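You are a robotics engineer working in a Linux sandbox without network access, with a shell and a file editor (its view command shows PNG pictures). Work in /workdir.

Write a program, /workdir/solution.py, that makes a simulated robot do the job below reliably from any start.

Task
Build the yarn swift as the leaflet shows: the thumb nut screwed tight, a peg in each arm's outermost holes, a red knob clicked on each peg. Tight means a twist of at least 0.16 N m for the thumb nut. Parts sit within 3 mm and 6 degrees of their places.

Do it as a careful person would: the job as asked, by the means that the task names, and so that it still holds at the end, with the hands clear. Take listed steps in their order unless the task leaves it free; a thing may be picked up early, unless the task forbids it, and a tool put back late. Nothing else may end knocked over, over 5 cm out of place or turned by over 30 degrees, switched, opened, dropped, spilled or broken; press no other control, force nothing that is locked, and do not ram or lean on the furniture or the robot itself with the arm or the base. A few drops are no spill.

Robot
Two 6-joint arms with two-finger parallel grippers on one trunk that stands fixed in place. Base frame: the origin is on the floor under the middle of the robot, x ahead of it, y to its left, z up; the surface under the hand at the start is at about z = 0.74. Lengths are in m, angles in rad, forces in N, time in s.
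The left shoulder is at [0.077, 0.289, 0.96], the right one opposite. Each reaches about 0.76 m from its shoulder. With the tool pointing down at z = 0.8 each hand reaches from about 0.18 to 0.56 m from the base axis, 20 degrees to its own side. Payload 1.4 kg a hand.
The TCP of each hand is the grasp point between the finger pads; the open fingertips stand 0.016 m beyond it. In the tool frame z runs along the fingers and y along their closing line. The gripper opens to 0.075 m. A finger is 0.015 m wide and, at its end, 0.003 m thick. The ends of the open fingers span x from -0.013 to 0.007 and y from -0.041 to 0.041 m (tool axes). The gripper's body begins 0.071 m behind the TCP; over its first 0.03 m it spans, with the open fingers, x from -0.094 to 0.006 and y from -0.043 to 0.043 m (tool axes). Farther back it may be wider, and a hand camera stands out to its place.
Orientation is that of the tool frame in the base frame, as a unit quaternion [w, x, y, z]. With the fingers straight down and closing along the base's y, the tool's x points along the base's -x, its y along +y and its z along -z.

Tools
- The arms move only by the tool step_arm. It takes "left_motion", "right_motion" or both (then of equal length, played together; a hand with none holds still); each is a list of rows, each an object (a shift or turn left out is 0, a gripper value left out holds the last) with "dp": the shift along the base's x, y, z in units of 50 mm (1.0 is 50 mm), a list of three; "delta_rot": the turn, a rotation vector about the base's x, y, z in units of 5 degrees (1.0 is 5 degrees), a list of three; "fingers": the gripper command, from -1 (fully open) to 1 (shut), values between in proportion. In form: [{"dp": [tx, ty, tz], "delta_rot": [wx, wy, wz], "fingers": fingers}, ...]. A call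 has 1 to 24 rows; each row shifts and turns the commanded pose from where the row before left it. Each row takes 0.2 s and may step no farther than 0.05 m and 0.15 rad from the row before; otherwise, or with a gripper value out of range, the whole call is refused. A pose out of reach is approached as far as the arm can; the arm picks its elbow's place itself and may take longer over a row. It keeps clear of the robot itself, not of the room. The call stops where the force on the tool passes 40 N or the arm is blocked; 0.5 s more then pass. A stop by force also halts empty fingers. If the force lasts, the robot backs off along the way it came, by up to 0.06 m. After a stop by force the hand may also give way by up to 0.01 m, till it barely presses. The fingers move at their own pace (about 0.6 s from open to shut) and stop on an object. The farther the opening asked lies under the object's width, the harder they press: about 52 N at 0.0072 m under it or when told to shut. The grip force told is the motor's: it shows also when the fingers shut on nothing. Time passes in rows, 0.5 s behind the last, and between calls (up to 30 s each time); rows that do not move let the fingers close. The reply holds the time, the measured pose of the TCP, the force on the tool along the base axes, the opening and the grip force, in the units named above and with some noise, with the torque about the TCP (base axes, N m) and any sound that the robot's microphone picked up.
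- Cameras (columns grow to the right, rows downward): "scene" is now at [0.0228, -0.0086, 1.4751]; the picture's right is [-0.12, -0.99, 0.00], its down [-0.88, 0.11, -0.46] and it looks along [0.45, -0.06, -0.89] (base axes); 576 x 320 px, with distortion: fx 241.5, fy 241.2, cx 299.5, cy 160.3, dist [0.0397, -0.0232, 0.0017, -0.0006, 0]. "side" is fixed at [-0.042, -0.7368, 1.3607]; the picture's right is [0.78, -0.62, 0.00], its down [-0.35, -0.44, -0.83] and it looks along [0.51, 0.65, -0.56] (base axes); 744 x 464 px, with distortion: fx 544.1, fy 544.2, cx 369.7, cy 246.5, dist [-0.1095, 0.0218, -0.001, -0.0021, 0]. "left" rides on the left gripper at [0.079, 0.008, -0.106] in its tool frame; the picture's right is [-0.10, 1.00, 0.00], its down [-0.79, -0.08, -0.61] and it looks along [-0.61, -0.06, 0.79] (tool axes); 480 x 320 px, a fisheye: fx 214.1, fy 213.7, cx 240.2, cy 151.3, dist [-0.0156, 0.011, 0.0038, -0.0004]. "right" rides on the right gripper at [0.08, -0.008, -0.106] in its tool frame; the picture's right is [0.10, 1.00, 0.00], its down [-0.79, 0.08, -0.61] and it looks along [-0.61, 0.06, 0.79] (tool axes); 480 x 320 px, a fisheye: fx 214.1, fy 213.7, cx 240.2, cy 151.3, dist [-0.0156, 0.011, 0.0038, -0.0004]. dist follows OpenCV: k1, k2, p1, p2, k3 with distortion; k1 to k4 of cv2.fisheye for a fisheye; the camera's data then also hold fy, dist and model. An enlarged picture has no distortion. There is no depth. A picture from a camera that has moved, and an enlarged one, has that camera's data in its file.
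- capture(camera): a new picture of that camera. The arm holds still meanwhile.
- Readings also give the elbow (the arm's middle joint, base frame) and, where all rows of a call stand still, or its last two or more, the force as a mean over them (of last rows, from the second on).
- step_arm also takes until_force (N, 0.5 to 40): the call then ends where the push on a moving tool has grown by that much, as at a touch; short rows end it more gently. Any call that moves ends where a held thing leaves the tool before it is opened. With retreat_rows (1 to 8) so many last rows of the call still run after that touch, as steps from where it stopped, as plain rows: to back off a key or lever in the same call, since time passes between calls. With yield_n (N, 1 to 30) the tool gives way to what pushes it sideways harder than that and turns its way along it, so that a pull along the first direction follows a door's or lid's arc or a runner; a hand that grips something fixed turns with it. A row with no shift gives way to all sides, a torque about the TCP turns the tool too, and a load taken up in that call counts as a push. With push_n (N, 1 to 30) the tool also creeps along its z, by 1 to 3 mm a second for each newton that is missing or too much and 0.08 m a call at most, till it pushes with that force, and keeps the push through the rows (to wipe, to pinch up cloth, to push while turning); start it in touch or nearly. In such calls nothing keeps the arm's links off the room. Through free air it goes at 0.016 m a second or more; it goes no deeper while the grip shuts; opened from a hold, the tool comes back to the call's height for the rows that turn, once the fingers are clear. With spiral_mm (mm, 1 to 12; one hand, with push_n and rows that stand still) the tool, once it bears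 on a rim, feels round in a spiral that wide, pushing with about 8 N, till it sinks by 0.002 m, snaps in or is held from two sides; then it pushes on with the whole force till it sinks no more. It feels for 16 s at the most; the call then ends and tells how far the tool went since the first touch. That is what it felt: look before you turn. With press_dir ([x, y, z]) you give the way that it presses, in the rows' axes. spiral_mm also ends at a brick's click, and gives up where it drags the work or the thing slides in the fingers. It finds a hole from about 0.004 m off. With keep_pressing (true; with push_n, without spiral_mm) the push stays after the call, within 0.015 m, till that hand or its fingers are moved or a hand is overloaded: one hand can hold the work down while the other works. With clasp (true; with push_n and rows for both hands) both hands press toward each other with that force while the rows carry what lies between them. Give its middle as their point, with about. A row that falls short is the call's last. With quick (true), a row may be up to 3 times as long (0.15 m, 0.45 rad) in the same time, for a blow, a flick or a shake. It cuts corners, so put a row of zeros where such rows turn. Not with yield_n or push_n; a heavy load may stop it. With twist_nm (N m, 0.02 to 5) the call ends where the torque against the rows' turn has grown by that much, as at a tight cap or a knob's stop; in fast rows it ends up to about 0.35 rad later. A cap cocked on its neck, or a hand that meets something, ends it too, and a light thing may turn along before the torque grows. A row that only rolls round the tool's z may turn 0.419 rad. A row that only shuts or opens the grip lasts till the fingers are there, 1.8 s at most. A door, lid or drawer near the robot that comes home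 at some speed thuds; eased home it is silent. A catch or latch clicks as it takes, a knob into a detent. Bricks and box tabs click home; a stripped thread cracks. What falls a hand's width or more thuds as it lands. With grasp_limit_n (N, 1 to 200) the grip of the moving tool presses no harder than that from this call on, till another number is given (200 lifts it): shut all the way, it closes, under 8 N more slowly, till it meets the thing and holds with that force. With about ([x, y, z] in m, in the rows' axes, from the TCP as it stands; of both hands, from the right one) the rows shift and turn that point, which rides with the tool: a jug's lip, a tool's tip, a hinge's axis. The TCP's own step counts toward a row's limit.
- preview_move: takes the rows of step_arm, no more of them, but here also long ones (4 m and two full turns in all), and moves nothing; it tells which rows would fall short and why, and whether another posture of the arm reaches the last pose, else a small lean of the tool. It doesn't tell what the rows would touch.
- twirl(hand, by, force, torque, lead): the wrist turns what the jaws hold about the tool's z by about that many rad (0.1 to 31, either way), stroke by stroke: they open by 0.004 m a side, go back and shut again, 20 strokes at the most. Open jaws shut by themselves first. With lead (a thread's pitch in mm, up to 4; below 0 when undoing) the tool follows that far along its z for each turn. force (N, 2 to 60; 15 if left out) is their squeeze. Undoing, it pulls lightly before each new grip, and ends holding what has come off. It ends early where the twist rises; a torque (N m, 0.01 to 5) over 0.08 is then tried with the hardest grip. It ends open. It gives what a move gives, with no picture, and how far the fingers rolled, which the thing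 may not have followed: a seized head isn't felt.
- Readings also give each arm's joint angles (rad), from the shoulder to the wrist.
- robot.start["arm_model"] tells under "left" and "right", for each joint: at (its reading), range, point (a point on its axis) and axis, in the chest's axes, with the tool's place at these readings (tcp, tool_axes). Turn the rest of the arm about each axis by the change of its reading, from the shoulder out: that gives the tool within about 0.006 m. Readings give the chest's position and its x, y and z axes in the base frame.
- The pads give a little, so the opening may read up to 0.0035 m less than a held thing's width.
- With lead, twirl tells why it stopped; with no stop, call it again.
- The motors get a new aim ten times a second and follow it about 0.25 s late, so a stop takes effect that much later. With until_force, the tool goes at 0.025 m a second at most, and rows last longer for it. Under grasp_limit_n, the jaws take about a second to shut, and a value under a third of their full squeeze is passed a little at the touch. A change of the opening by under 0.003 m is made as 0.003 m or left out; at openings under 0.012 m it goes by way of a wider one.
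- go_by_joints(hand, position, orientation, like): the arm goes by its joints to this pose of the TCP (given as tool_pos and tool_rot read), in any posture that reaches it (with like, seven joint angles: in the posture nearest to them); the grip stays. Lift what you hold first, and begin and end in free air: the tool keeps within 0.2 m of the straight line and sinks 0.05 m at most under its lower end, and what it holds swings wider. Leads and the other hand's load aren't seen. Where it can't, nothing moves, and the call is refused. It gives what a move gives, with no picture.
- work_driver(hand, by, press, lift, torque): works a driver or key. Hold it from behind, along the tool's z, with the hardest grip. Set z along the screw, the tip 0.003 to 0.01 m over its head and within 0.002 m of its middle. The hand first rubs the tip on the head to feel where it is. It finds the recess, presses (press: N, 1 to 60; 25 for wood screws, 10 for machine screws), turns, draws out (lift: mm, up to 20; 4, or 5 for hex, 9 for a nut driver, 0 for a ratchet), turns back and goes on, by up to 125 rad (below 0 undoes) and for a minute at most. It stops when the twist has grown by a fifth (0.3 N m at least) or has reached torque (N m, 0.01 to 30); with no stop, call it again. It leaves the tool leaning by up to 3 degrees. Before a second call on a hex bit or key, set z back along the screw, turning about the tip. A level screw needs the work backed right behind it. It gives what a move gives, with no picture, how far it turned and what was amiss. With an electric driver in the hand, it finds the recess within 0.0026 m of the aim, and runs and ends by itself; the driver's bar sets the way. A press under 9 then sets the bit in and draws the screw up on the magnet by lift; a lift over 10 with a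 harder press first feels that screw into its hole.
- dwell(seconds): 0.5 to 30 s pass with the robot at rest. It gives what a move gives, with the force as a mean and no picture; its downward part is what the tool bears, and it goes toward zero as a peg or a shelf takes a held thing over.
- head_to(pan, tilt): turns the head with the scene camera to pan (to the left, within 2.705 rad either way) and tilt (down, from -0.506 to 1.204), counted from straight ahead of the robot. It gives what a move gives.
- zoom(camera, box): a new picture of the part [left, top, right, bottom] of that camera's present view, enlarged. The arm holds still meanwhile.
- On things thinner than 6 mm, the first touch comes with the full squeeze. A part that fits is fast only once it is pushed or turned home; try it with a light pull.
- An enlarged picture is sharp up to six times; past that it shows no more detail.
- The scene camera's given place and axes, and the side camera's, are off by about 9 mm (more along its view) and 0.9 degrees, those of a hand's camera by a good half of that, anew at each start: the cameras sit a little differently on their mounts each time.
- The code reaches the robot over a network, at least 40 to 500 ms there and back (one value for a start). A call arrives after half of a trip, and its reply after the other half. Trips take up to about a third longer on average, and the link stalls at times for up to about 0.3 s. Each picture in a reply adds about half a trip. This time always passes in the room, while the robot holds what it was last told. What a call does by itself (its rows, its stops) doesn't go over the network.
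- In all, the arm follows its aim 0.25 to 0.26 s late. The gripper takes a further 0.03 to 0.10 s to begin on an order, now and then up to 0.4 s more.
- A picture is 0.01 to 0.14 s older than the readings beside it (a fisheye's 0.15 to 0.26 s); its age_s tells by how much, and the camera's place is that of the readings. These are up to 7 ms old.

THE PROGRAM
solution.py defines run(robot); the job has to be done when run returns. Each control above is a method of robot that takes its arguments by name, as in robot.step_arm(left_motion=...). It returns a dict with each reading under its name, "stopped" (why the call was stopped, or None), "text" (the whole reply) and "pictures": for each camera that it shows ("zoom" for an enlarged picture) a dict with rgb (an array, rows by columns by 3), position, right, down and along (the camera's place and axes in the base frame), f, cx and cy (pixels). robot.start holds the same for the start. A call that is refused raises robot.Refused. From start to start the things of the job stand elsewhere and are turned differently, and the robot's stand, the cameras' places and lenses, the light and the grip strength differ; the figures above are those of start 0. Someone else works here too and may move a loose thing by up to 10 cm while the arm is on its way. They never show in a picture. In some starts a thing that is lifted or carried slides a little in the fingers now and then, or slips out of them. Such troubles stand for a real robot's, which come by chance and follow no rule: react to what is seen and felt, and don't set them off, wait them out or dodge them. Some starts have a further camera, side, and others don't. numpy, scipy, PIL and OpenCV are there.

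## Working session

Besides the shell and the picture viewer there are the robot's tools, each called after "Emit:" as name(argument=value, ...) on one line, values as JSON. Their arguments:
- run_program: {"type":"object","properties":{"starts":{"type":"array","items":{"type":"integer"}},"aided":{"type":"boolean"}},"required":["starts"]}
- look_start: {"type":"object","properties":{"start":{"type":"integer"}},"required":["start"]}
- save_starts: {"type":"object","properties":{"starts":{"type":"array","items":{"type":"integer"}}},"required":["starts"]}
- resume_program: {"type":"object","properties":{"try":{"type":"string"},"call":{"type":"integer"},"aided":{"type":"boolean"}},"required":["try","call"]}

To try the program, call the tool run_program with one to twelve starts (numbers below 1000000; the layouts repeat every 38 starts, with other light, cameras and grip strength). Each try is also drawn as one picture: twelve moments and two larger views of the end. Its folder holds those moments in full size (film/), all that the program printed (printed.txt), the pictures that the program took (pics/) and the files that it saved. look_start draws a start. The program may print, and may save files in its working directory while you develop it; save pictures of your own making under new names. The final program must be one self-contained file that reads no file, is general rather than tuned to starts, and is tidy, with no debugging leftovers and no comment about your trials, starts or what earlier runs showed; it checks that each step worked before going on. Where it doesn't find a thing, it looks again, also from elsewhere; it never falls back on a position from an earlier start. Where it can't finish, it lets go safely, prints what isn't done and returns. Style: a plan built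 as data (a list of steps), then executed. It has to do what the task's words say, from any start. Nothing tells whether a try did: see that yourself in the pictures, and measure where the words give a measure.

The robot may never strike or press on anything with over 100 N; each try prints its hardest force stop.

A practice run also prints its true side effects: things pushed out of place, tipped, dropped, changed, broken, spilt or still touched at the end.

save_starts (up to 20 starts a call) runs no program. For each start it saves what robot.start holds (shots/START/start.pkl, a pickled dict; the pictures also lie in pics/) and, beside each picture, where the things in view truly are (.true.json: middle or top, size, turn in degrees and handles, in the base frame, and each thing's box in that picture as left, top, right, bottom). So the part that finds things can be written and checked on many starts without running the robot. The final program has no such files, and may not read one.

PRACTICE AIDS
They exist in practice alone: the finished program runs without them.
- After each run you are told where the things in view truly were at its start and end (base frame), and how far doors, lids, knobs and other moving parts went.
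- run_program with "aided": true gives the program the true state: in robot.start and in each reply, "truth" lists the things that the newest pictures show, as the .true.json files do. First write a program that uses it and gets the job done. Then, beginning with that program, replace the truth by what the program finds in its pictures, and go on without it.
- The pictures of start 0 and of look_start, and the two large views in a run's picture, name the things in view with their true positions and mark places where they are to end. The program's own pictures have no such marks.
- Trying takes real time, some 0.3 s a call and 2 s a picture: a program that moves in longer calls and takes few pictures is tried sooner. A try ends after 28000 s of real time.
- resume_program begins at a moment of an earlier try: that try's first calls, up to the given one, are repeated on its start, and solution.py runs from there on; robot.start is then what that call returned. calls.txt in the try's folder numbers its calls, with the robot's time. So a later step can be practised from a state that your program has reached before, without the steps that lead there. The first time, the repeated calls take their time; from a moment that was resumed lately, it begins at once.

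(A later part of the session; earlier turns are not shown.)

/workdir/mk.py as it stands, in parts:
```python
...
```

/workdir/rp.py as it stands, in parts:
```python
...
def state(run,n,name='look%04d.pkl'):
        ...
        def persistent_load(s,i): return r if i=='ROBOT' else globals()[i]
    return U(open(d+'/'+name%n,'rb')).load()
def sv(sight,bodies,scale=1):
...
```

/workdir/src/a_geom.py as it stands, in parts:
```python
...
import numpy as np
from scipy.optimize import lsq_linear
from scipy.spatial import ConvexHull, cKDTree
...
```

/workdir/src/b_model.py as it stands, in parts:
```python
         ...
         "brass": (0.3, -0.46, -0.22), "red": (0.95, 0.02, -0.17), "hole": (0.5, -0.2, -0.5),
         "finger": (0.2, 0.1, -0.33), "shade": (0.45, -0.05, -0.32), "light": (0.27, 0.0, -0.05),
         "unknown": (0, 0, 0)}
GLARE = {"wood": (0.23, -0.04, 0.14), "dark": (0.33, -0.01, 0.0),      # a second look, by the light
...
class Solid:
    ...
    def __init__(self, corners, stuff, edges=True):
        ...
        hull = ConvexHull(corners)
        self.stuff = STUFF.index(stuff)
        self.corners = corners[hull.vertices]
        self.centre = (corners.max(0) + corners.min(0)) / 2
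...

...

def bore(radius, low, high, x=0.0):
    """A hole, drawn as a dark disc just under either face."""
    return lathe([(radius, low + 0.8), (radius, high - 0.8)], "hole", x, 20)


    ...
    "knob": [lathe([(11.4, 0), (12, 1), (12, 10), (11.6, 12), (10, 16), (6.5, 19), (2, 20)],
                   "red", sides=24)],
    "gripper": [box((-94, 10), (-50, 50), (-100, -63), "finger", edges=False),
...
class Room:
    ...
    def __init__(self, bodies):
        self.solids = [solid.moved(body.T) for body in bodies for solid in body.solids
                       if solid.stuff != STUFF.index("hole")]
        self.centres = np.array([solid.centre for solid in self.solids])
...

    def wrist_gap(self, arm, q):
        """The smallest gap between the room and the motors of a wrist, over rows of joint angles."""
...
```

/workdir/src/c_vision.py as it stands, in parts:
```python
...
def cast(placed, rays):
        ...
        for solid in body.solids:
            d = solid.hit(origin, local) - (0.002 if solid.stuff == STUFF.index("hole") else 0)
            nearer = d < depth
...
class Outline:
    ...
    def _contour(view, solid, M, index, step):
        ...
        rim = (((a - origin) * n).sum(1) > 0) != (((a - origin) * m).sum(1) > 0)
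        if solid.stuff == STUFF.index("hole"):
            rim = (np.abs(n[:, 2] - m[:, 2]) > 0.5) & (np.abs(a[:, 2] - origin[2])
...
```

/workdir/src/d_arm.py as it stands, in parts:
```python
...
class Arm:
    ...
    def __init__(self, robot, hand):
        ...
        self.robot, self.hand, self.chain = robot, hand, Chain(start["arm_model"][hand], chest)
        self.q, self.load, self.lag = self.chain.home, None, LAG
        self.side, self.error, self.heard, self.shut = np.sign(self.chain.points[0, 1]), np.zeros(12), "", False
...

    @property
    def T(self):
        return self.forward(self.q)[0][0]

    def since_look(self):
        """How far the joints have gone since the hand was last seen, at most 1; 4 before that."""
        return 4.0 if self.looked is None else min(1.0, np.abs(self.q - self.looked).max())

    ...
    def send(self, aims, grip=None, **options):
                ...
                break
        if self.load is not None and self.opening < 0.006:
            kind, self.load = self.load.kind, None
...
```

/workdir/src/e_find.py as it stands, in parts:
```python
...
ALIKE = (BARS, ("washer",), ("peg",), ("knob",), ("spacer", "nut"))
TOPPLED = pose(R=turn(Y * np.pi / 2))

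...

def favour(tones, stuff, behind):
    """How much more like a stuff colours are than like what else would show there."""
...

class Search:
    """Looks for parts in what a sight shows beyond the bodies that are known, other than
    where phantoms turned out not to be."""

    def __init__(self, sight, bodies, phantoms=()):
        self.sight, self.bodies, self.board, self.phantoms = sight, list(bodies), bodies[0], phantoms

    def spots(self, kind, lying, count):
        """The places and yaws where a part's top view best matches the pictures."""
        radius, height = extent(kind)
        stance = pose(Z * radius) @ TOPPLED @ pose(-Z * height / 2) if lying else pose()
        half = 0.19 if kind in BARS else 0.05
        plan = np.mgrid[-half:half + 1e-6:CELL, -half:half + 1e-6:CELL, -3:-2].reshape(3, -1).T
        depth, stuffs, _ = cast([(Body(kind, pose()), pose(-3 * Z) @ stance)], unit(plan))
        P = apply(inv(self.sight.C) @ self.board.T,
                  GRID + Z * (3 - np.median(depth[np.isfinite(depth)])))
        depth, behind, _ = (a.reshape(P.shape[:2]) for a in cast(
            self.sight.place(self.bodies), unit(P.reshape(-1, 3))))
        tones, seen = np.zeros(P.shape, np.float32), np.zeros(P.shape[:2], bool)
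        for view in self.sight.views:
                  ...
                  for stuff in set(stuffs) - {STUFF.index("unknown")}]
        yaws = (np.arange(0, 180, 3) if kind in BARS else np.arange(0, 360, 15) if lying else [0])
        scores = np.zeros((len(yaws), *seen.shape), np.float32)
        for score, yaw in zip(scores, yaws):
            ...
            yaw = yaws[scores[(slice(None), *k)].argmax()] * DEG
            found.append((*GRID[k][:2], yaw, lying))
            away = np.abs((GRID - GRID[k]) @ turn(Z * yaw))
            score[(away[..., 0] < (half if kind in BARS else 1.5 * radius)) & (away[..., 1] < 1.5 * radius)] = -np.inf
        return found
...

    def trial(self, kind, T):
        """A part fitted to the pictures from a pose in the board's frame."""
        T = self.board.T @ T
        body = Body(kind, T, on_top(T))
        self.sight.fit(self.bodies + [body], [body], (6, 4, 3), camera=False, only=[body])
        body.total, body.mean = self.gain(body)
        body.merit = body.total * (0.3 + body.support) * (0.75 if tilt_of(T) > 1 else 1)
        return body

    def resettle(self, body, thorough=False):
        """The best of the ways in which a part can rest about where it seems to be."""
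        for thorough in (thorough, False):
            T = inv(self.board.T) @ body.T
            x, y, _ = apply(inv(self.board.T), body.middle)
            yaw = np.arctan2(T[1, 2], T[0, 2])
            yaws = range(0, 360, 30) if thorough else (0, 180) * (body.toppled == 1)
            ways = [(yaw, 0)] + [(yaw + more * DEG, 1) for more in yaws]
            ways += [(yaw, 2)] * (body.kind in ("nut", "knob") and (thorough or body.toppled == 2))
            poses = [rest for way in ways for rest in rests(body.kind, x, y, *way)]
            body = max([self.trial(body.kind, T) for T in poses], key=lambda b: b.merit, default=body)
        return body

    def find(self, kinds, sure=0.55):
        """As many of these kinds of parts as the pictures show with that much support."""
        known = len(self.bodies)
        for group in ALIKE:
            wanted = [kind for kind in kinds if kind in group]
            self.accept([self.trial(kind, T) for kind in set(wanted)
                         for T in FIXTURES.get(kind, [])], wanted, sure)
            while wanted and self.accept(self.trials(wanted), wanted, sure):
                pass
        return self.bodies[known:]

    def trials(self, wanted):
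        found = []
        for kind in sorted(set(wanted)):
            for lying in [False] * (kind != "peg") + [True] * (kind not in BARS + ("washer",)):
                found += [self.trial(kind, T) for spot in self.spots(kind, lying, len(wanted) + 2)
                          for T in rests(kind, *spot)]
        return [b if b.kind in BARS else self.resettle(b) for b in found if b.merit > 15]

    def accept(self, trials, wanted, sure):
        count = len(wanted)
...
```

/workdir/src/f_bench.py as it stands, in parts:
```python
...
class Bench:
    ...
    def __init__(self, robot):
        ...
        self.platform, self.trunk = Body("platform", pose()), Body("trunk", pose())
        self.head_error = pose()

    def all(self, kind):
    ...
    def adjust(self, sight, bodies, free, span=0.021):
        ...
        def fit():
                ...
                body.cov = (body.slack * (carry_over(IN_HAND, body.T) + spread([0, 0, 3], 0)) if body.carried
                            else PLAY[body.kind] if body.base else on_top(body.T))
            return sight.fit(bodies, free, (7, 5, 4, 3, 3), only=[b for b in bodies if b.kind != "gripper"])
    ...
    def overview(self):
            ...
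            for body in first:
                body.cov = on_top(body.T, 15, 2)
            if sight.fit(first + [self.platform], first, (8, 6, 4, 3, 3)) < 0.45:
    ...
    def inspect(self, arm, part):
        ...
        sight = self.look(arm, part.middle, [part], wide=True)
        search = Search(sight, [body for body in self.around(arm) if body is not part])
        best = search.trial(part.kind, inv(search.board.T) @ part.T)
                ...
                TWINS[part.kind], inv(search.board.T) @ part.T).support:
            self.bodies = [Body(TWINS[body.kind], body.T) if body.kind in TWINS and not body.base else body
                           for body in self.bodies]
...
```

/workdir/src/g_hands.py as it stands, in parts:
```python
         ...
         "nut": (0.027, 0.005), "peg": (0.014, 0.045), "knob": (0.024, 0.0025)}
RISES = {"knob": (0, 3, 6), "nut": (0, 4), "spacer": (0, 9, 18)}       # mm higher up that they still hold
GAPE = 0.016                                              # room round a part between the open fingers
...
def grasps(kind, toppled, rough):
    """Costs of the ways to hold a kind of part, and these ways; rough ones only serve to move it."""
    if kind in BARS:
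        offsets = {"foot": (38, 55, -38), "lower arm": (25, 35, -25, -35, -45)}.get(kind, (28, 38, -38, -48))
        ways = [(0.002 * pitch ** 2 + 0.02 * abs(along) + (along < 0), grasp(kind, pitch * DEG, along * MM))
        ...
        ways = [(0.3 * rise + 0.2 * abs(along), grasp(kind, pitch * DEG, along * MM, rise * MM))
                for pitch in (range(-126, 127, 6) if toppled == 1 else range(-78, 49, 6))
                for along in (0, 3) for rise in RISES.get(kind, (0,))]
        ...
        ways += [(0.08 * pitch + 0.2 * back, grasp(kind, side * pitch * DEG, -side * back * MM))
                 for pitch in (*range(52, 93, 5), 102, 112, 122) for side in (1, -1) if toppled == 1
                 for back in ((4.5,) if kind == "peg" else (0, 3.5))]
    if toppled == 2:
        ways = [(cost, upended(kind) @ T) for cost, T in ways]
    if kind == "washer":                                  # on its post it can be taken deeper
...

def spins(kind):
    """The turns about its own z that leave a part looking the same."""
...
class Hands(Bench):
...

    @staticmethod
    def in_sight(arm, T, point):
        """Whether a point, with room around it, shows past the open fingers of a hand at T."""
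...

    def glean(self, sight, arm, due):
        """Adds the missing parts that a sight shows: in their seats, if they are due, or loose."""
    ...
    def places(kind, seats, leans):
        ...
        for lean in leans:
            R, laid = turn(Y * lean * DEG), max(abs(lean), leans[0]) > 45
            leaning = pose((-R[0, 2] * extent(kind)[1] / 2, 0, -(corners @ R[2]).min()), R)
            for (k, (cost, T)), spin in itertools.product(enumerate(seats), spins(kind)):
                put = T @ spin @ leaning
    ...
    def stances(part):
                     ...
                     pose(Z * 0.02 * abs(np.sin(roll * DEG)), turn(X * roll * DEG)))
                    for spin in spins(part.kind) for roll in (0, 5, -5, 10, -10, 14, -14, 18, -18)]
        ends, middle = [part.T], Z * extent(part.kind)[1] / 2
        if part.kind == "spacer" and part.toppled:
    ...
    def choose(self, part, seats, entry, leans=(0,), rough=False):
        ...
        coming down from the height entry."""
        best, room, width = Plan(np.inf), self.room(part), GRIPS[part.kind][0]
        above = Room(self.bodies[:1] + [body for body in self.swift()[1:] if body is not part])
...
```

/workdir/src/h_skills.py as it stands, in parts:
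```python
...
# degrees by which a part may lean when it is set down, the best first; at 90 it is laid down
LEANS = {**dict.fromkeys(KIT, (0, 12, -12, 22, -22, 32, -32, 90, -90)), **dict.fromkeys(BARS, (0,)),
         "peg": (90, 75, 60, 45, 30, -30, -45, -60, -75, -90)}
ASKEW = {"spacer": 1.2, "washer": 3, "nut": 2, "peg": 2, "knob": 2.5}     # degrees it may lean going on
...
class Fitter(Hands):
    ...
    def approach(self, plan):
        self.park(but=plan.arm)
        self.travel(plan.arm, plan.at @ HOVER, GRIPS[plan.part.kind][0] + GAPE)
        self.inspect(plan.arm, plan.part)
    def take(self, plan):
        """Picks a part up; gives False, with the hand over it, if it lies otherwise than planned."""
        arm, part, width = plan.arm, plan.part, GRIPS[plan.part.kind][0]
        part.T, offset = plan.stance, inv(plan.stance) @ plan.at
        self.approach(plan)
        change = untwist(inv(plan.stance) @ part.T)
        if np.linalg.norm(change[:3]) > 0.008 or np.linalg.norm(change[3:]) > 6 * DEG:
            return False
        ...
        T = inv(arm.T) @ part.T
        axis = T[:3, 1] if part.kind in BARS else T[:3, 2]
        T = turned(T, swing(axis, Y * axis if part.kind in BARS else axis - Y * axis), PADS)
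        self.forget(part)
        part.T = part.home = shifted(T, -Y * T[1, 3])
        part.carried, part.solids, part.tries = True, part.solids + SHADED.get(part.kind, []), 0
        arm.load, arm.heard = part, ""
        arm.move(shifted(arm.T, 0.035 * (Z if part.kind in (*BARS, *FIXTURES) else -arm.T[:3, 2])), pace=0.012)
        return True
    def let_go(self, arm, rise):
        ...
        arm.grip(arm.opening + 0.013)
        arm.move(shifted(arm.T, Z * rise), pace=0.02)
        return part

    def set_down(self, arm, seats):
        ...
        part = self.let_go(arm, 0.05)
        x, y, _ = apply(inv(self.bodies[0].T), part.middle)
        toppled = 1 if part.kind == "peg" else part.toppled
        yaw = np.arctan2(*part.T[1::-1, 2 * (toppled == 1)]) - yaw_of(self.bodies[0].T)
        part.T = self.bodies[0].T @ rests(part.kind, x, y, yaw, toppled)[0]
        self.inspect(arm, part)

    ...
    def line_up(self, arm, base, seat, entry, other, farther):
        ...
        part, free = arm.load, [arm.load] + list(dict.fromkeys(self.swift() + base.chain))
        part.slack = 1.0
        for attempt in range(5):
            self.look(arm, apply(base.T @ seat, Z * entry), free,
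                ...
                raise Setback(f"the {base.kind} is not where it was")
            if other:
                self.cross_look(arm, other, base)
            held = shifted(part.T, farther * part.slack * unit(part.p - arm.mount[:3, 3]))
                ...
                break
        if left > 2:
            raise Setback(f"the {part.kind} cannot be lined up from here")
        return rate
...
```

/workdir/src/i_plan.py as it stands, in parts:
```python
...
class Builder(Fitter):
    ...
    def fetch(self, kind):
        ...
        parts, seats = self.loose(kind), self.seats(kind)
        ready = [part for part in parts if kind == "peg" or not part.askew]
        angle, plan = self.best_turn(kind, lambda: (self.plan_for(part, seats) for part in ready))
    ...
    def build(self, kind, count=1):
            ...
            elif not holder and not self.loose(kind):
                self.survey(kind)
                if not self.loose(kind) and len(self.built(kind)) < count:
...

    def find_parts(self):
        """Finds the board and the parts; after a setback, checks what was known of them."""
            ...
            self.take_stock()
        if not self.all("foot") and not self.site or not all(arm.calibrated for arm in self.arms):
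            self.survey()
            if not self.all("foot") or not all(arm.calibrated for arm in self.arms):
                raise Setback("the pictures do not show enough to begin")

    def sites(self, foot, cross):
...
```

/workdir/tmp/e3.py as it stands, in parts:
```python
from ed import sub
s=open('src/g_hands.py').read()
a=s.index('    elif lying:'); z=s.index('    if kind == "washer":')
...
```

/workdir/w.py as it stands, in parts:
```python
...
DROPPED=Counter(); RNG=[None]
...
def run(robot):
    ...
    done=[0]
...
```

```bash
cd /workdir && cp -r src src_045 && python3 - <<'E'
from ed import sub
import re
s=open('src/a_geom.py').read(); print(s[:700])
sub('b','''"finger": (0.2, 0.1, -0.33), "shade": (0.45, -0.05, -0.32), "light": (0.27, 0.0, -0.05),
         "unknown": (0, 0, 0)}''','''"socket": (1.2, 0.03, -0.72), "finger": (0.2, 0.1, -0.33), "shade": (0.45, -0.05, -0.32),
         "light": (0.27, 0.0, -0.05), "unknown": (0, 0, 0)}''')
sub('b','''        self.stuff = STUFF.index(stuff)
''','''        self.stuff, self.hollow = STUFF.index(stuff), stuff in ("hole", "socket")
''')
sub('b','''def bore(radius, low, high, x=0.0):''','''def bore(radius, low, high, x=0.0, stuff="hole"):''')
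sub('b','''high - 0.8)], "hole", x, 20)''','''high - 0.8)], stuff, x, 20)''')
sub('b','''                   "red", sides=24)],''','''                   "red", sides=24), bore(3.3, 0, 8, stuff="socket")],''')
sub('b','''                       if solid.stuff != STUFF.index("hole")]''','''                       if not solid.hollow]''')
sub('c','''(0.002 if solid.stuff == STUFF.index("hole") else 0)''','''0.002 * solid.hollow''')
s=open('src/c_vision.py').read().replace('if solid.stuff == STUFF.index("hole"):','if solid.hollow:'); open('src/c_vision.py','w').write(s)
sub('b','''    @property
    def expected(self):''','''    @property
    def rolls(self):
        """Whether it is a knob on its dome, which rests at any tilt."""
        return self.kind == "knob" and self.toppled > 0

    @property
    def expected(self):''')
sub('b','''    def wrist_gap(self''','''    def floor(self, points, below):
        """How high the tops under points are, of the solids that begin below a height."""
        eye = points.mean(0) + 30 * Z
        rays = unit(points - eye)
        near = np.linalg.norm((self.centres - eye)[:, :2], axis=1) < self.radii + np.ptp(points, axis=0).max()
        depths = [solid.hit(eye, rays) for solid in itertools.compress(self.solids, near)
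                  if solid.corners[:, 2].min() < max(below, TOP)]
        return np.maximum(eye[2] + np.min(depths, 0) * rays[:, 2], TOP - STEP * MM)

    def let_down(self, body):
        """Moves a body up or down, and tips it, till it rests with its middle as low as can be."""
        points, tips = np.vstack([solid.samples for solid in body.solids if not solid.hollow]), False
        for most in (0.4, 0.3, 0.2, 0.1, 0):
            P = apply(body.T, points)
            floor = self.floor(P, body.middle[2])
            tips |= np.ptp(floor) > 0.002 and not body.rolls
            if not tips or not most:
                break
            rise, a, b = linprog(X, -np.c_[np.ones(len(P)), (P - body.middle)[:, :2]], P[:, 2] - floor,
                                 bounds=[(None, None), (-most, most), (-most, most)]).x
            body.T = shifted(turned(body.T, np.array([b, -a, 0]), body.middle), Z * rise)
        body.T = shifted(body.T, Z * (floor - P[:, 2]).max())
        return body

    def wrist_gap(self''')
sub('a','import lsq_linear','import linprog, lsq_linear')
s=open('src/e_find.py').read()
a=s.index('TOPPLED = '); b=s.index('def favour')
s=s[:a]+'''# degrees from upright at which a part can rest on a level top
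TILTS = {**dict.fromkeys(BARS, (0, 90)), "foot": (0,), "spacer": (0, 90), "washer": (0,),
         "nut": (0, 90, 180), "peg": (90, 0), "knob": (0, 90, 125, 160)}
LEVELS = {"foot": 0.018, "lower arm": 0.076}              # tops of the swift that a part can fall on


def on_top(body, shift=4.0, yaw=3.0):
    """How the pose of a thing that rests on something may differ from what is known of it."""
    turns = 15 if body.rolls else [0.01, 0.01, yaw * (4 if body.toppled == 1 else 1)]
    return carry_over(spread([shift, shift, 0.02], turns), shifted(body.T, -body.middle))


def posed(kind, middle, yaw, tilt):
    """A part about a middle, with its axis leant by some degrees toward a yaw."""
    R = turn(Z * yaw) @ turn(Y * tilt * DEG) @ turn(Z * np.pi / 2 * (kind in BARS))
    return Body(kind, pose(middle, R) @ pose(-Z * extent(kind)[1] / 2))


def course(body):
    """The yaw with which posed gives a body's pose; a bar on its side may need the opposite."""
    return yaw_of(body.T) - np.pi / 2 if body.kind in BARS else np.arctan2(body.T[1, 2], body.T[0, 2])


'''+s[b:]
a=s.index('class Search'); b=s.index('        depth, behind, _ = (a.reshape')
s=s[:a]+'''class Search:
    """Looks for parts in what a sight shows beyond the bodies that are known, other than
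    where phantoms turned out not to be. Parts that are astray may have fallen anyhow."""

    def __init__(self, sight, bodies, phantoms=(), astray=False):
        self.sight, self.bodies, self.board = sight, list(bodies), bodies[0]
        self.phantoms, self.astray = phantoms, astray
        self.room = Room([body for body in bodies if not body.carried])

    def spots(self, kind, tilt, level, count):
        """The middles and yaws at which a part's top view best matches the pictures."""
        part, radius = posed(kind, (0, 0, 0), 0, tilt), extent(kind)[0]
        level = level - min(apply(part.T, solid.corners)[:, 2].min() for solid in part.solids)
        half = 0.19 if kind in BARS else 0.05
        plan = np.mgrid[-half:half + 1e-6:CELL, -half:half + 1e-6:CELL, -3:-2].reshape(3, -1).T
        depth, stuffs, _ = cast([(part, pose(-3 * Z) @ part.T)], unit(plan))
        P = apply(inv(self.sight.C) @ self.board.T,
                  GRID + Z * (level + 3 - np.median(depth[np.isfinite(depth)])))
'''+s[b:]
s=s.replace('''        yaws = (np.arange(0, 180, 3) if kind in BARS else np.arange(0, 360, 15) if lying else [0])
''','''        yaws = np.arange(0, 180, 3) if kind in BARS else np.arange(0, 360, 15) if tilt else [0]
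''').replace('''            found.append((*GRID[k][:2], yaw, lying))
''','''            found.append((apply(self.board.T, GRID[k] + Z * level), yaw + yaw_of(self.board.T)))
''').replace('''(away[..., 0] < (half if kind in BARS else 1.5 * radius)) & (away[..., 1] < 1.5 * radius)''',
'''(away[..., 0] < 1.5 * radius) & (away[..., 1] < (half if kind in BARS else 1.5 * radius))''')
a=s.index('    def trial('); b=s.index('    def accept(')
s=s[:a]+'''    def trial(self, kind, T):
        """A part fitted to the pictures from a pose."""
        body = Body(kind, T)
        body.cov = on_top(body)
        self.sight.fit(self.bodies + [body], [body], (6, 4, 3), camera=False, only=[body])
        body.total, body.mean = self.gain(body)
        body.merit = body.total * (0.3 + body.support) * (0.75 if body.toppled else 1)
        return body

    def rests(self, kind, middle, yaw, tilt):
        """The poses in which a part can rest so that its middle shows about where a point does."""
        held = [T for T in (self.board.T @ T for T in FIXTURES.get(kind, []))
                if np.linalg.norm((T[:3, 3] - middle)[:2]) < 0.012]
        if held and not tilt:
            return held
        eye, found = self.sight.C[:3, 3], []
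        for aside in np.array([(0, 0, 0), X, -X, Y, -Y]) * 0.004:
            point = middle + aside
            for _ in range(3):
                part = self.room.let_down(posed(kind, point, yaw, tilt))
                if abs(part.middle[2] - point[2]) < 0.003:
                    if all(abs(other.middle[2] - part.middle[2]) > 0.003 or other.T[:3, 2] @ part.T[:3, 2] < 0.99
                           for other in found):
                        found.append(part)
                    break
                point = eye + (point - eye) * (part.middle - eye)[2] / (point - eye)[2]
        return [part.T for part in found]

    def resettle(self, body, thorough=False):
        """The best of the ways in which a part can rest about where it seems to be."""
        for thorough in (thorough, False):
            tilts = TILTS[body.kind] if thorough else {tilt_of(body.T) / DEG if body.rolls else 90 * body.toppled,
                                                       *TILTS[body.kind][:1 + (body.kind == "peg")]}
            turns = np.arange(0, 360, 30 if thorough and body.kind not in BARS else 180) * DEG
            poses = [T for tilt in tilts for more in (turns if tilt % 180 else [0])
                     for T in self.rests(body.kind, body.middle, course(body) + more, tilt)]
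            body = max([self.trial(body.kind, T) for T in poses], key=lambda b: b.merit, default=body)
        return body

    def find(self, kinds, sure=0.55):
        """As many of these kinds of parts as the pictures show with that much support."""
        known = len(self.bodies)
        for group in ALIKE:
            wanted = [kind for kind in kinds if kind in group]
            self.accept([self.trial(kind, self.board.T @ T) for kind in set(wanted)
                         for T in FIXTURES.get(kind, [])], wanted, sure)
            while wanted and self.accept(self.trials(wanted), wanted, sure):
                pass
        return self.bodies[known:]

    def trials(self, wanted):
        levels = [0] + [level for kind, level in LEVELS.items() if self.astray and any(
            body.kind == kind and (body.base or kind == "foot") for body in self.bodies)]
        found = []
        for kind in sorted(set(wanted)):
            tilts = TILTS[kind][:2 if self.astray or kind not in (*BARS, "peg") else 1]
            found += [self.trial(kind, T) for tilt, level in itertools.product(tilts, levels)
                      for spot in self.spots(kind, tilt, level, len(wanted) + 2)
                      for T in self.rests(kind, *spot, tilt)]
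        return [self.resettle(body) if self.astray or body.kind not in BARS else body
                for body in found if body.merit > 15]

'''+s[b:]
open('src/e_find.py','w').write(s)
sub('f','else on_top(body.T))','else on_top(body))')
sub('f','on_top(body.T, 15, 2)','on_top(body, 15, 2)')
s=open('src/f_bench.py').read()
a=s.index('        search = Search(sight, [body for body in self.around(arm) if body is not part])'); b=s.index('            self.bodies = [Body(TWINS')
s=s[:a]+'''        search = Search(sight, [body for body in self.around(arm) if body is not part], astray=True)
        best = search.trial(part.kind, part.T)
        if part.kind not in BARS:
            best = search.resettle(best)
            if best.support < (0.9 if part.kind == "knob" else 0.78) or best.toppled:
                best = max(best, search.resettle(best, True), key=lambda body: body.merit)
            if best.support < 0.4 or best.total < 15:
                best = max([best] + search.trials([part.kind]), key=lambda body: body.merit)
        elif best.support < 0.85:
            best = max([best, search.resettle(best, True)] + search.trials([part.kind]),
                       key=lambda bar: bar.support * min(bar.seen, 150))
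        if best.support < 0.25 or best.total < 10:
            self.distrust(part)
            raise Setback(f"the {part.kind} is not where it was")
        part.T = spun_like(best.T, before, np.pi if part.kind in BARS else 1e-9)
        if (part.kind in TWINS and not part.toppled and self.loose(TWINS[part.kind])
                and best.support + 0.03 < search.trial(TWINS[part.kind], part.T).support):
'''+s[b:]
open('src/f_bench.py','w').write(s)
sub('f','''        self.head_error = pose()
''','''        self.head_error, self.unfound = pose(), None      # how many parts the last survey missed
''')
s=open('src/g_hands.py').read()
a=s.index('    def glean('); b=s.index('    @staticmethod\n    def first_clear')
s=s[:a]+'''    def glean(self, sight, arm):
        """Adds the missing parts that a sight shows: in their seats, if they are due, or loose."""
        astray = self.unfound is not None
        due = [kind for kind in FITS if len(self.built(kind)) < KIT.count(kind)][:1] + ["knob"]
        for kind in due if astray and self.all("foot") else ():
            for base, seat in self.seats(kind):
                if kind in self.missing():
                    part = Search(sight, self.around(arm)).trial(kind, base.T @ seat)
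                    if (part.support > 0.65 and part.seen > 10 and part.total > 15
                            and np.linalg.norm(part.p - (base.T @ seat)[:3, 3]) < 0.005):
                        part.mount(base, spun_like(seat, inv(base.T) @ part.T) if kind == "lower arm" else seat)
                        self.bodies.append(part)
        self.bodies += Search(sight, self.around(arm), self.phantoms, astray).find(self.missing())
        return sight, arm

    def survey(self):
        """Looks for all parts whose place is not known, from more and more viewpoints."""
        self.park()
        sights = [self.glean(self.overview(), None)]
        for vantage, arm in itertools.product(VANTAGES, self.arms):
            if arm.load is None and (self.missing() or not arm.calibrated):
                with contextlib.suppress(Setback):
                    sights.append(self.glean(self.view_from(arm, *vantage), arm))
        for (phantoms, sure), (sight, arm) in itertools.product(((self.phantoms, 0.3), ((), 0.5)), sights):
            self.bodies += Search(sight, self.around(arm), phantoms, bool(self.unfound is not None)).find(self.missing(), sure)
        self.unfound = len(self.missing())

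'''+s[b:]
open('src/g_hands.py','w').write(s)
sub('g','''    if kind in BARS:
        offsets =''','''    if kind in BARS and toppled:
        on_side = pose((0, -0.015, 0.009), turn(-X * np.pi / 2))
        ways = [(0.002 * pitch ** 2, on_side @ spin @ grasp(kind, pitch * DEG, along * MM, 0.012))
                for spin in spins(kind) for pitch in range(-8, 33, 8) for along in (25, -25)]
    elif kind in BARS:
        offsets =''')
sub('g','range(-126, 127, 6) if toppled == 1 else','range(-126, 127, 6) if toppled else')
sub('g','for side in (1, -1) if toppled == 1','for side in (1, -1) if toppled')
sub('g','''    if toppled == 2:
''','''    if toppled == 2 and kind not in BARS:
''')
sub('g','''RISES = {"knob": (0, 3, 6), "nut": (0, 4), "spacer": (0, 9, 18)}       # mm higher up that they still hold''',
'''# mm higher up that the fingers still hold a part
RISES = {"knob": (0, 3, 6), "nut": (0, 4), "spacer": (0, 9, 18), "peg": (0, -22, -11, 14)}''')
sub('g','''def spins(kind):''','''def width_of(part):
    return extent(part.kind)[1] if part.kind in BARS and part.toppled else GRIPS[part.kind][0]


def spins(kind):''')
sub('g','self.room(part), GRIPS[part.kind][0]','self.room(part), width_of(part)')
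sub('g','''            R, laid = turn(Y * lean * DEG), max(abs(lean), leans[0]) > 45
            leaning = pose((-R[0, 2] * extent(kind)[1] / 2, 0, -(corners @ R[2]).min()), R)
''','''            R, laid = turn((X if kind in BARS else Y) * lean * DEG), max(abs(lean), leans[0]) > 45
            leaning = pose((*(-R[:2, 2] * extent(kind)[1] / 2), -(corners @ R[2]).min()), R)
''')
sub('g','''for roll in (0, 5, -5, 10, -10, 14, -14, 18, -18)]''','''for roll in (0, 5, -5, 10, -10, 14, -14, 18, -18)
                    if not (roll and part.toppled)]''')
sub('h','''LEANS = {**dict.fromkeys(KIT, (0, 12, -12, 22, -22, 32, -32, 90, -90)), **dict.fromkeys(BARS, (0,)),
         "peg"''','''LEANS = {**dict.fromkeys(KIT, (0, 12, -12, 22, -22, 32, -32, 90, -90)), **dict.fromkeys(BARS, (0, 34, 42)),
         "foot": (0,), "knob": (0, 12, -12, 22, -22, 32, -32, 40, -40, 90, -90),
         "peg"''')
sub('h','GRIPS[plan.part.kind][0] + GAPE','width_of(plan.part) + GAPE')
sub('h','plan.arm, plan.part, GRIPS[plan.part.kind][0]','plan.arm, plan.part, width_of(plan.part)')
sub('h','np.linalg.norm(change[3:]) > 6 * DEG:','np.linalg.norm(change[3:]) > (15 if part.rolls else 6) * DEG:')
sub('h','change = untwist(inv(plan.stance) @ part.T)','change = np.r_[part.middle - before, rotvec((inv(plan.stance) @ part.T)[:3, :3])]')
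sub('h','''        self.approach(plan)
        change''','''        before = part.middle
        self.approach(plan)
        change''')
sub('h','axis = T[:3, 1] if part.kind in BARS else T[:3, 2]','axis = T[:3, 1 if part.kind in BARS and not part.toppled else 2]')
sub('h','shifted(T, -Y * T[1, 3])','shifted(T, -Y * apply(T, Z * 0.009)[1])')
sub('h','''        arm.load, arm.heard = part, ""
''','''        arm.load, arm.held, arm.heard = part, arm.opening, ""
''')
sub('d','self.load is not None and self.opening < 0.006','self.load is not None and self.opening < self.held - 0.006')
sub('d','self.q, self.load, self.lag = self.chain.home, None, LAG','self.q, self.lag, self.load, self.held = self.chain.home, LAG, None, 0.0')
sub('h','''        arm.move(shifted(arm.T, Z * rise), pace=0.02)
''','''        arm.move(shifted(arm.T, rise * (Z if abs(arm.T[2, 1]) < 0.4 else -arm.T[:3, 2])), pace=0.02)
''')
sub('h','''        x, y, _ = apply(inv(self.bodies[0].T), part.middle)
        toppled = 1 if part.kind == "peg" else part.toppled
        yaw = np.arctan2(*part.T[1::-1, 2 * (toppled == 1)]) - yaw_of(self.bodies[0].T)
        part.T = self.bodies[0].T @ rests(part.kind, x, y, yaw, toppled)[0]
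''','''        tilt = 90 if part.kind == "peg" else 90 * part.toppled
        part.T = Room(self.bodies[:1]).let_down(posed(part.kind, part.middle, course(part), tilt)).T
''')
sub('h','''        if left > 2:
''','''        if part.kind == "knob" and max(supports) < 0.5:
            part.tries = np.inf
            raise Setback("the knob lies the wrong way in the fingers")
        if left > 2:
''')
sub('h','''        part.slack = 1.0
''','''        part.slack, supports = 1.0, []
''')
sub('h','''            if other:
                self.cross_look''','''            supports.append(part.support)
            if other:
                self.cross_look''')
sub('i','ready = [part for part in parts if kind == "peg" or not part.askew]','ready = [part for part in parts if kind == "peg" or not (part.toppled if kind in BARS else part.askew)]')
sub('i','self.survey(kind)','self.survey()')
sub('i','''        if not self.all("foot") and not self.site or not all(arm.calibrated for arm in self.arms):
            self.survey()
            if not self.all("foot") or not all(arm.calibrated for arm in self.arms):
                raise Setback("the pictures do not show enough to begin")
''','''        if self.unfound is None or len(self.missing()) > self.unfound or not self.ready():
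            self.survey()
        if not self.ready():
            raise Setback("the pictures do not show enough to begin")
''')
sub('i','''    def find_parts(self):''','''    def ready(self):
        return "foot" not in self.missing() and all(arm.calibrated for arm in self.arms)

    def find_parts(self):''')
sub('w.py','''def _travel2(b,arm,goal,grip=None):
''','''def _travel2(b,arm,goal,grip=None):
    for k,v in dict(held=arm.opening).items(): vars(arm).setdefault(k,v)
''')
sub('rp.py','''    return U(open(d+'/'+name%n,'rb')).load()''','''    out=U(open(d+'/'+name%n,'rb')).load(); b=out[0]
    for x in b.bodies+b.phantoms+[b.platform,b.trunk]+[a.load for a in b.arms if a.load]: x.solids=SHAPES[x.kind]+SHADED.get(x.kind,[])*x.carried
    vars(b).setdefault('unfound',0)
    return out''')
sub('w.py','''    else: factory=made''','''        for x in b.bodies+b.phantoms+[b.platform,b.trunk]+[a.load for a in b.arms if a.load]: x.solids=SHAPES[x.kind]+SHADED.get(x.kind,[])*x.carried
        if b.unfound is None: b.unfound=0
    else: factory=made''')
E
grep -n "def checkpoint" -A16 kit.py; grep -n "def truth_bodies" -A28 kit.py dev.py | cut -c1-200; cat reinsp.py
```

```text
"""Builds the yarn swift: feet, spacer, washer, arms, thumb nut, pegs and knobs.

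The arms are soft and their readings are degrees off, so every fine move is aimed by
fitting a solid model of the kit to the hand camera's pictures. The job itself is the
list PLAN at the end of the file.
"""
import contextlib
import copy
import functools
import itertools
from collections import Counter, namedtuple

import cv2
import numpy as np
from scipy.optimize import lsq_linear
from scipy.spatial import ConvexHull, cKDTree
from scipy.spatial.transform import Rotation

MM = 0.001
DEG = np.pi / 180
X, Y, Z = np.eye(3)


# --------------------------------------------------------------------------- rigid motio
55:def checkpoint(b,tag,extra=None):
56-    n=BASE[0]+len(b.robot.log); f=open('state_%d.pkl'%n,'wb')
57-    _P(f).dump((b,extra)); print('== checkpoint',tag,'call',n)
58-BASE=[0]
59-def restore(r,run,n):
60-    import glob
61-    class U(pickle.Unpickler):
62-        def persistent_load(s,i): return r if i=='ROBOT' else globals()[i]
63-    BASE[0]=n; return U(open(glob.glob('/workdir/runs/%s/state_%d.pkl'%(run,n))[0],'rb')).load()
kit.py:14:def truth_bodies(truth):
kit.py-15-    out=[]; seen=set()
kit.py-16-    w=[t for t in truth if t['name']=='thrust washer'][0]['centre']; o=np.array([w[0]+.01,w[1]-.19,.749])
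kit.py-17-    for t in truth:
kit.py-18-        if 'yaw' not in t or (t['name'],tuple(t['centre'])) in seen: continue
kit.py-19-        seen.add((t['name'],tuple(t['centre'])))
kit.py-20-        c=np.array(t['centre']); n=t['name']; yaw=t['yaw']*DEG
kit.py-21-        k={'cross foot':'cross foot','swift spacer':'spacer','thrust washer':'washer','thumb nut':'nut','swift peg':'peg','peg knob':'knob'}.get(n)
kit.py-22-        if n=='swift arm': k='upper arm' if t['tilt']>90 else 'lower arm'
kit.py-23-        if not k: continue
kit.py-24-        R=turn(Z*yaw)
kit.py-25-        if 5<t['tilt']<170:
kit.py-26-            d=c-o; out_=np.array([-1.,0,0]) if d[0]<-140 else np.array([1.,0,0]) if d[0]>160 else np.array([0,np.sign(d[1]),0])
kit.py-27-            out_=np.array([-1.,0,0]) if d[0]<-.14 else np.array([1.,0,0]) if d[0]>.16 else out_
kit.py-28-            if t['tilt']>80: out_=heading(yaw)
kit.py-29-            R=turn(np.cross(Z,out_)*t['tilt']*DEG)@turn(Z*np.arctan2(out_[1],out_[0]))
kit.py-30-        out.append(Body(k,pose(c-R[:,2]*t['size'][2]/2,R),spread([3,3,.5],[.3,.3,3])))
kit.py-31-    return [Body('board',flat(*o)),Body('foot',flat(*o,-45*DEG),spread([3,3,.5],[.3,.3,3]))]+out
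kit.py-32-def overlay(s,bodies,k=0,scale=2,reach=3,crop=None,step=4):
kit.py-33-    v=s.views[k]; im=cv2.resize(v.rgb.astype(np.uint8),None,fx=scale,fy=scale,interpolation=cv2.INTER_CUBIC)
kit.py-34-    o=Outline(v,s.place(bodies),None,step)
kit.py-35-    if len(o.P):
kit.py-36-        off,ok=o.measure(v,reach)
kit.py-37-        for uv,d,f in zip(o.uv,off,ok):
kit.py-38-            u,w=((uv+0.5)*scale-0.5).round().astype(int)
kit.py-39-            im[max(w-(scale>1),0):w+1,max(u-(scale>1),0):u+1]=(0,0,255) if f and abs(d)<1.3 else (255,0,255)
kit.py-40-    if crop: im=im[crop[1]*scale:crop[3]*scale,crop[0]*scale:crop[2]*scale]
kit.py-41-    return im
kit.py-42-def fmt(T): d=untwist(T); return '%s mm %s deg'%(np.round(d[:3]*1000,1),np.round(d[3:]/DEG,2))
from rp import *
import time
for run in sys.argv[1:]:
  for d in sorted(glob.glob('/workdir/runs/%s*'%run)):
    out=[]
    for l in open(d+'/trace.txt'):
        w=l.split()
        if len(w)>2 and w[1]=='inspect' and w[3].split('@')[0] in('nut','spacer','knob'):
            n=int(w[0])+2
            b,(arm,close,free,wide)=state(d.split('/')[-1],n); part=free[0]; T=part.T
            try: b.inspect(arm,part); out.append('%d %s %d>%d'%(n,part.kind,tilt_of(T)/DEG,tilt_of(part.T)/DEG))
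            except Setback as e: out.append('%d %s gone'%(n,part.kind))
    print(d[-11:],'; '.join(out))
```

```bash
cd /workdir && wc -l src/*.py && python3 mk.py && python3 -c "import solution" && echo ok && ls
```

```text
   135 src/a_geom.py
   293 src/b_model.py
   270 src/c_vision.py
   264 src/d_arm.py
   194 src/e_find.py
   250 src/f_bench.py
   342 src/g_hands.py
   367 src/h_skills.py
   222 src/i_plan.py
  2337 total
ok
an1.py
base.py
bo.py
cal.py
cmdq.py
crop.py
dev.py
dims.py
dry.sh
e1.py
e2.py
e3.py
e4.py
e5.py
ed.py
ev.py
ins.py
kd.py
kin.py
kit.py
kt.py
lagfit.py
last.sh
ld.py
lib0.py
mk.py
mo.py
mont.py
near.py
notch.py
pf.py
pics
pre.py
reach19.py
reinsp.py
rl.py
rp.py
runs
shots
slip.py
solution.py
src
src_045
start0
sup.py
t1.py
t10.py
t11.py
t12.py
t13.py
t14.py
t15.py
t16.py
t17.py
t18.py
t19.py
t2.py
t20.py
t21.py
t22.py
t23.py
t24.py
t25.py
t26.py
t27.py
t3.py
t4.py
t40.py
t41.py
t42.py
t43.py
t44.py
t45.py
t46.py
t47.py
t48.py
t49.py
t5.py
t50.py
t51.py
t52.py
t53.py
t6.py
t7.py
t8.py
t9.py
tmp
trims.py
tru.py
v.sh
w.py
wt.py
x35.py
x_common.py
xp.py
xs.py
```

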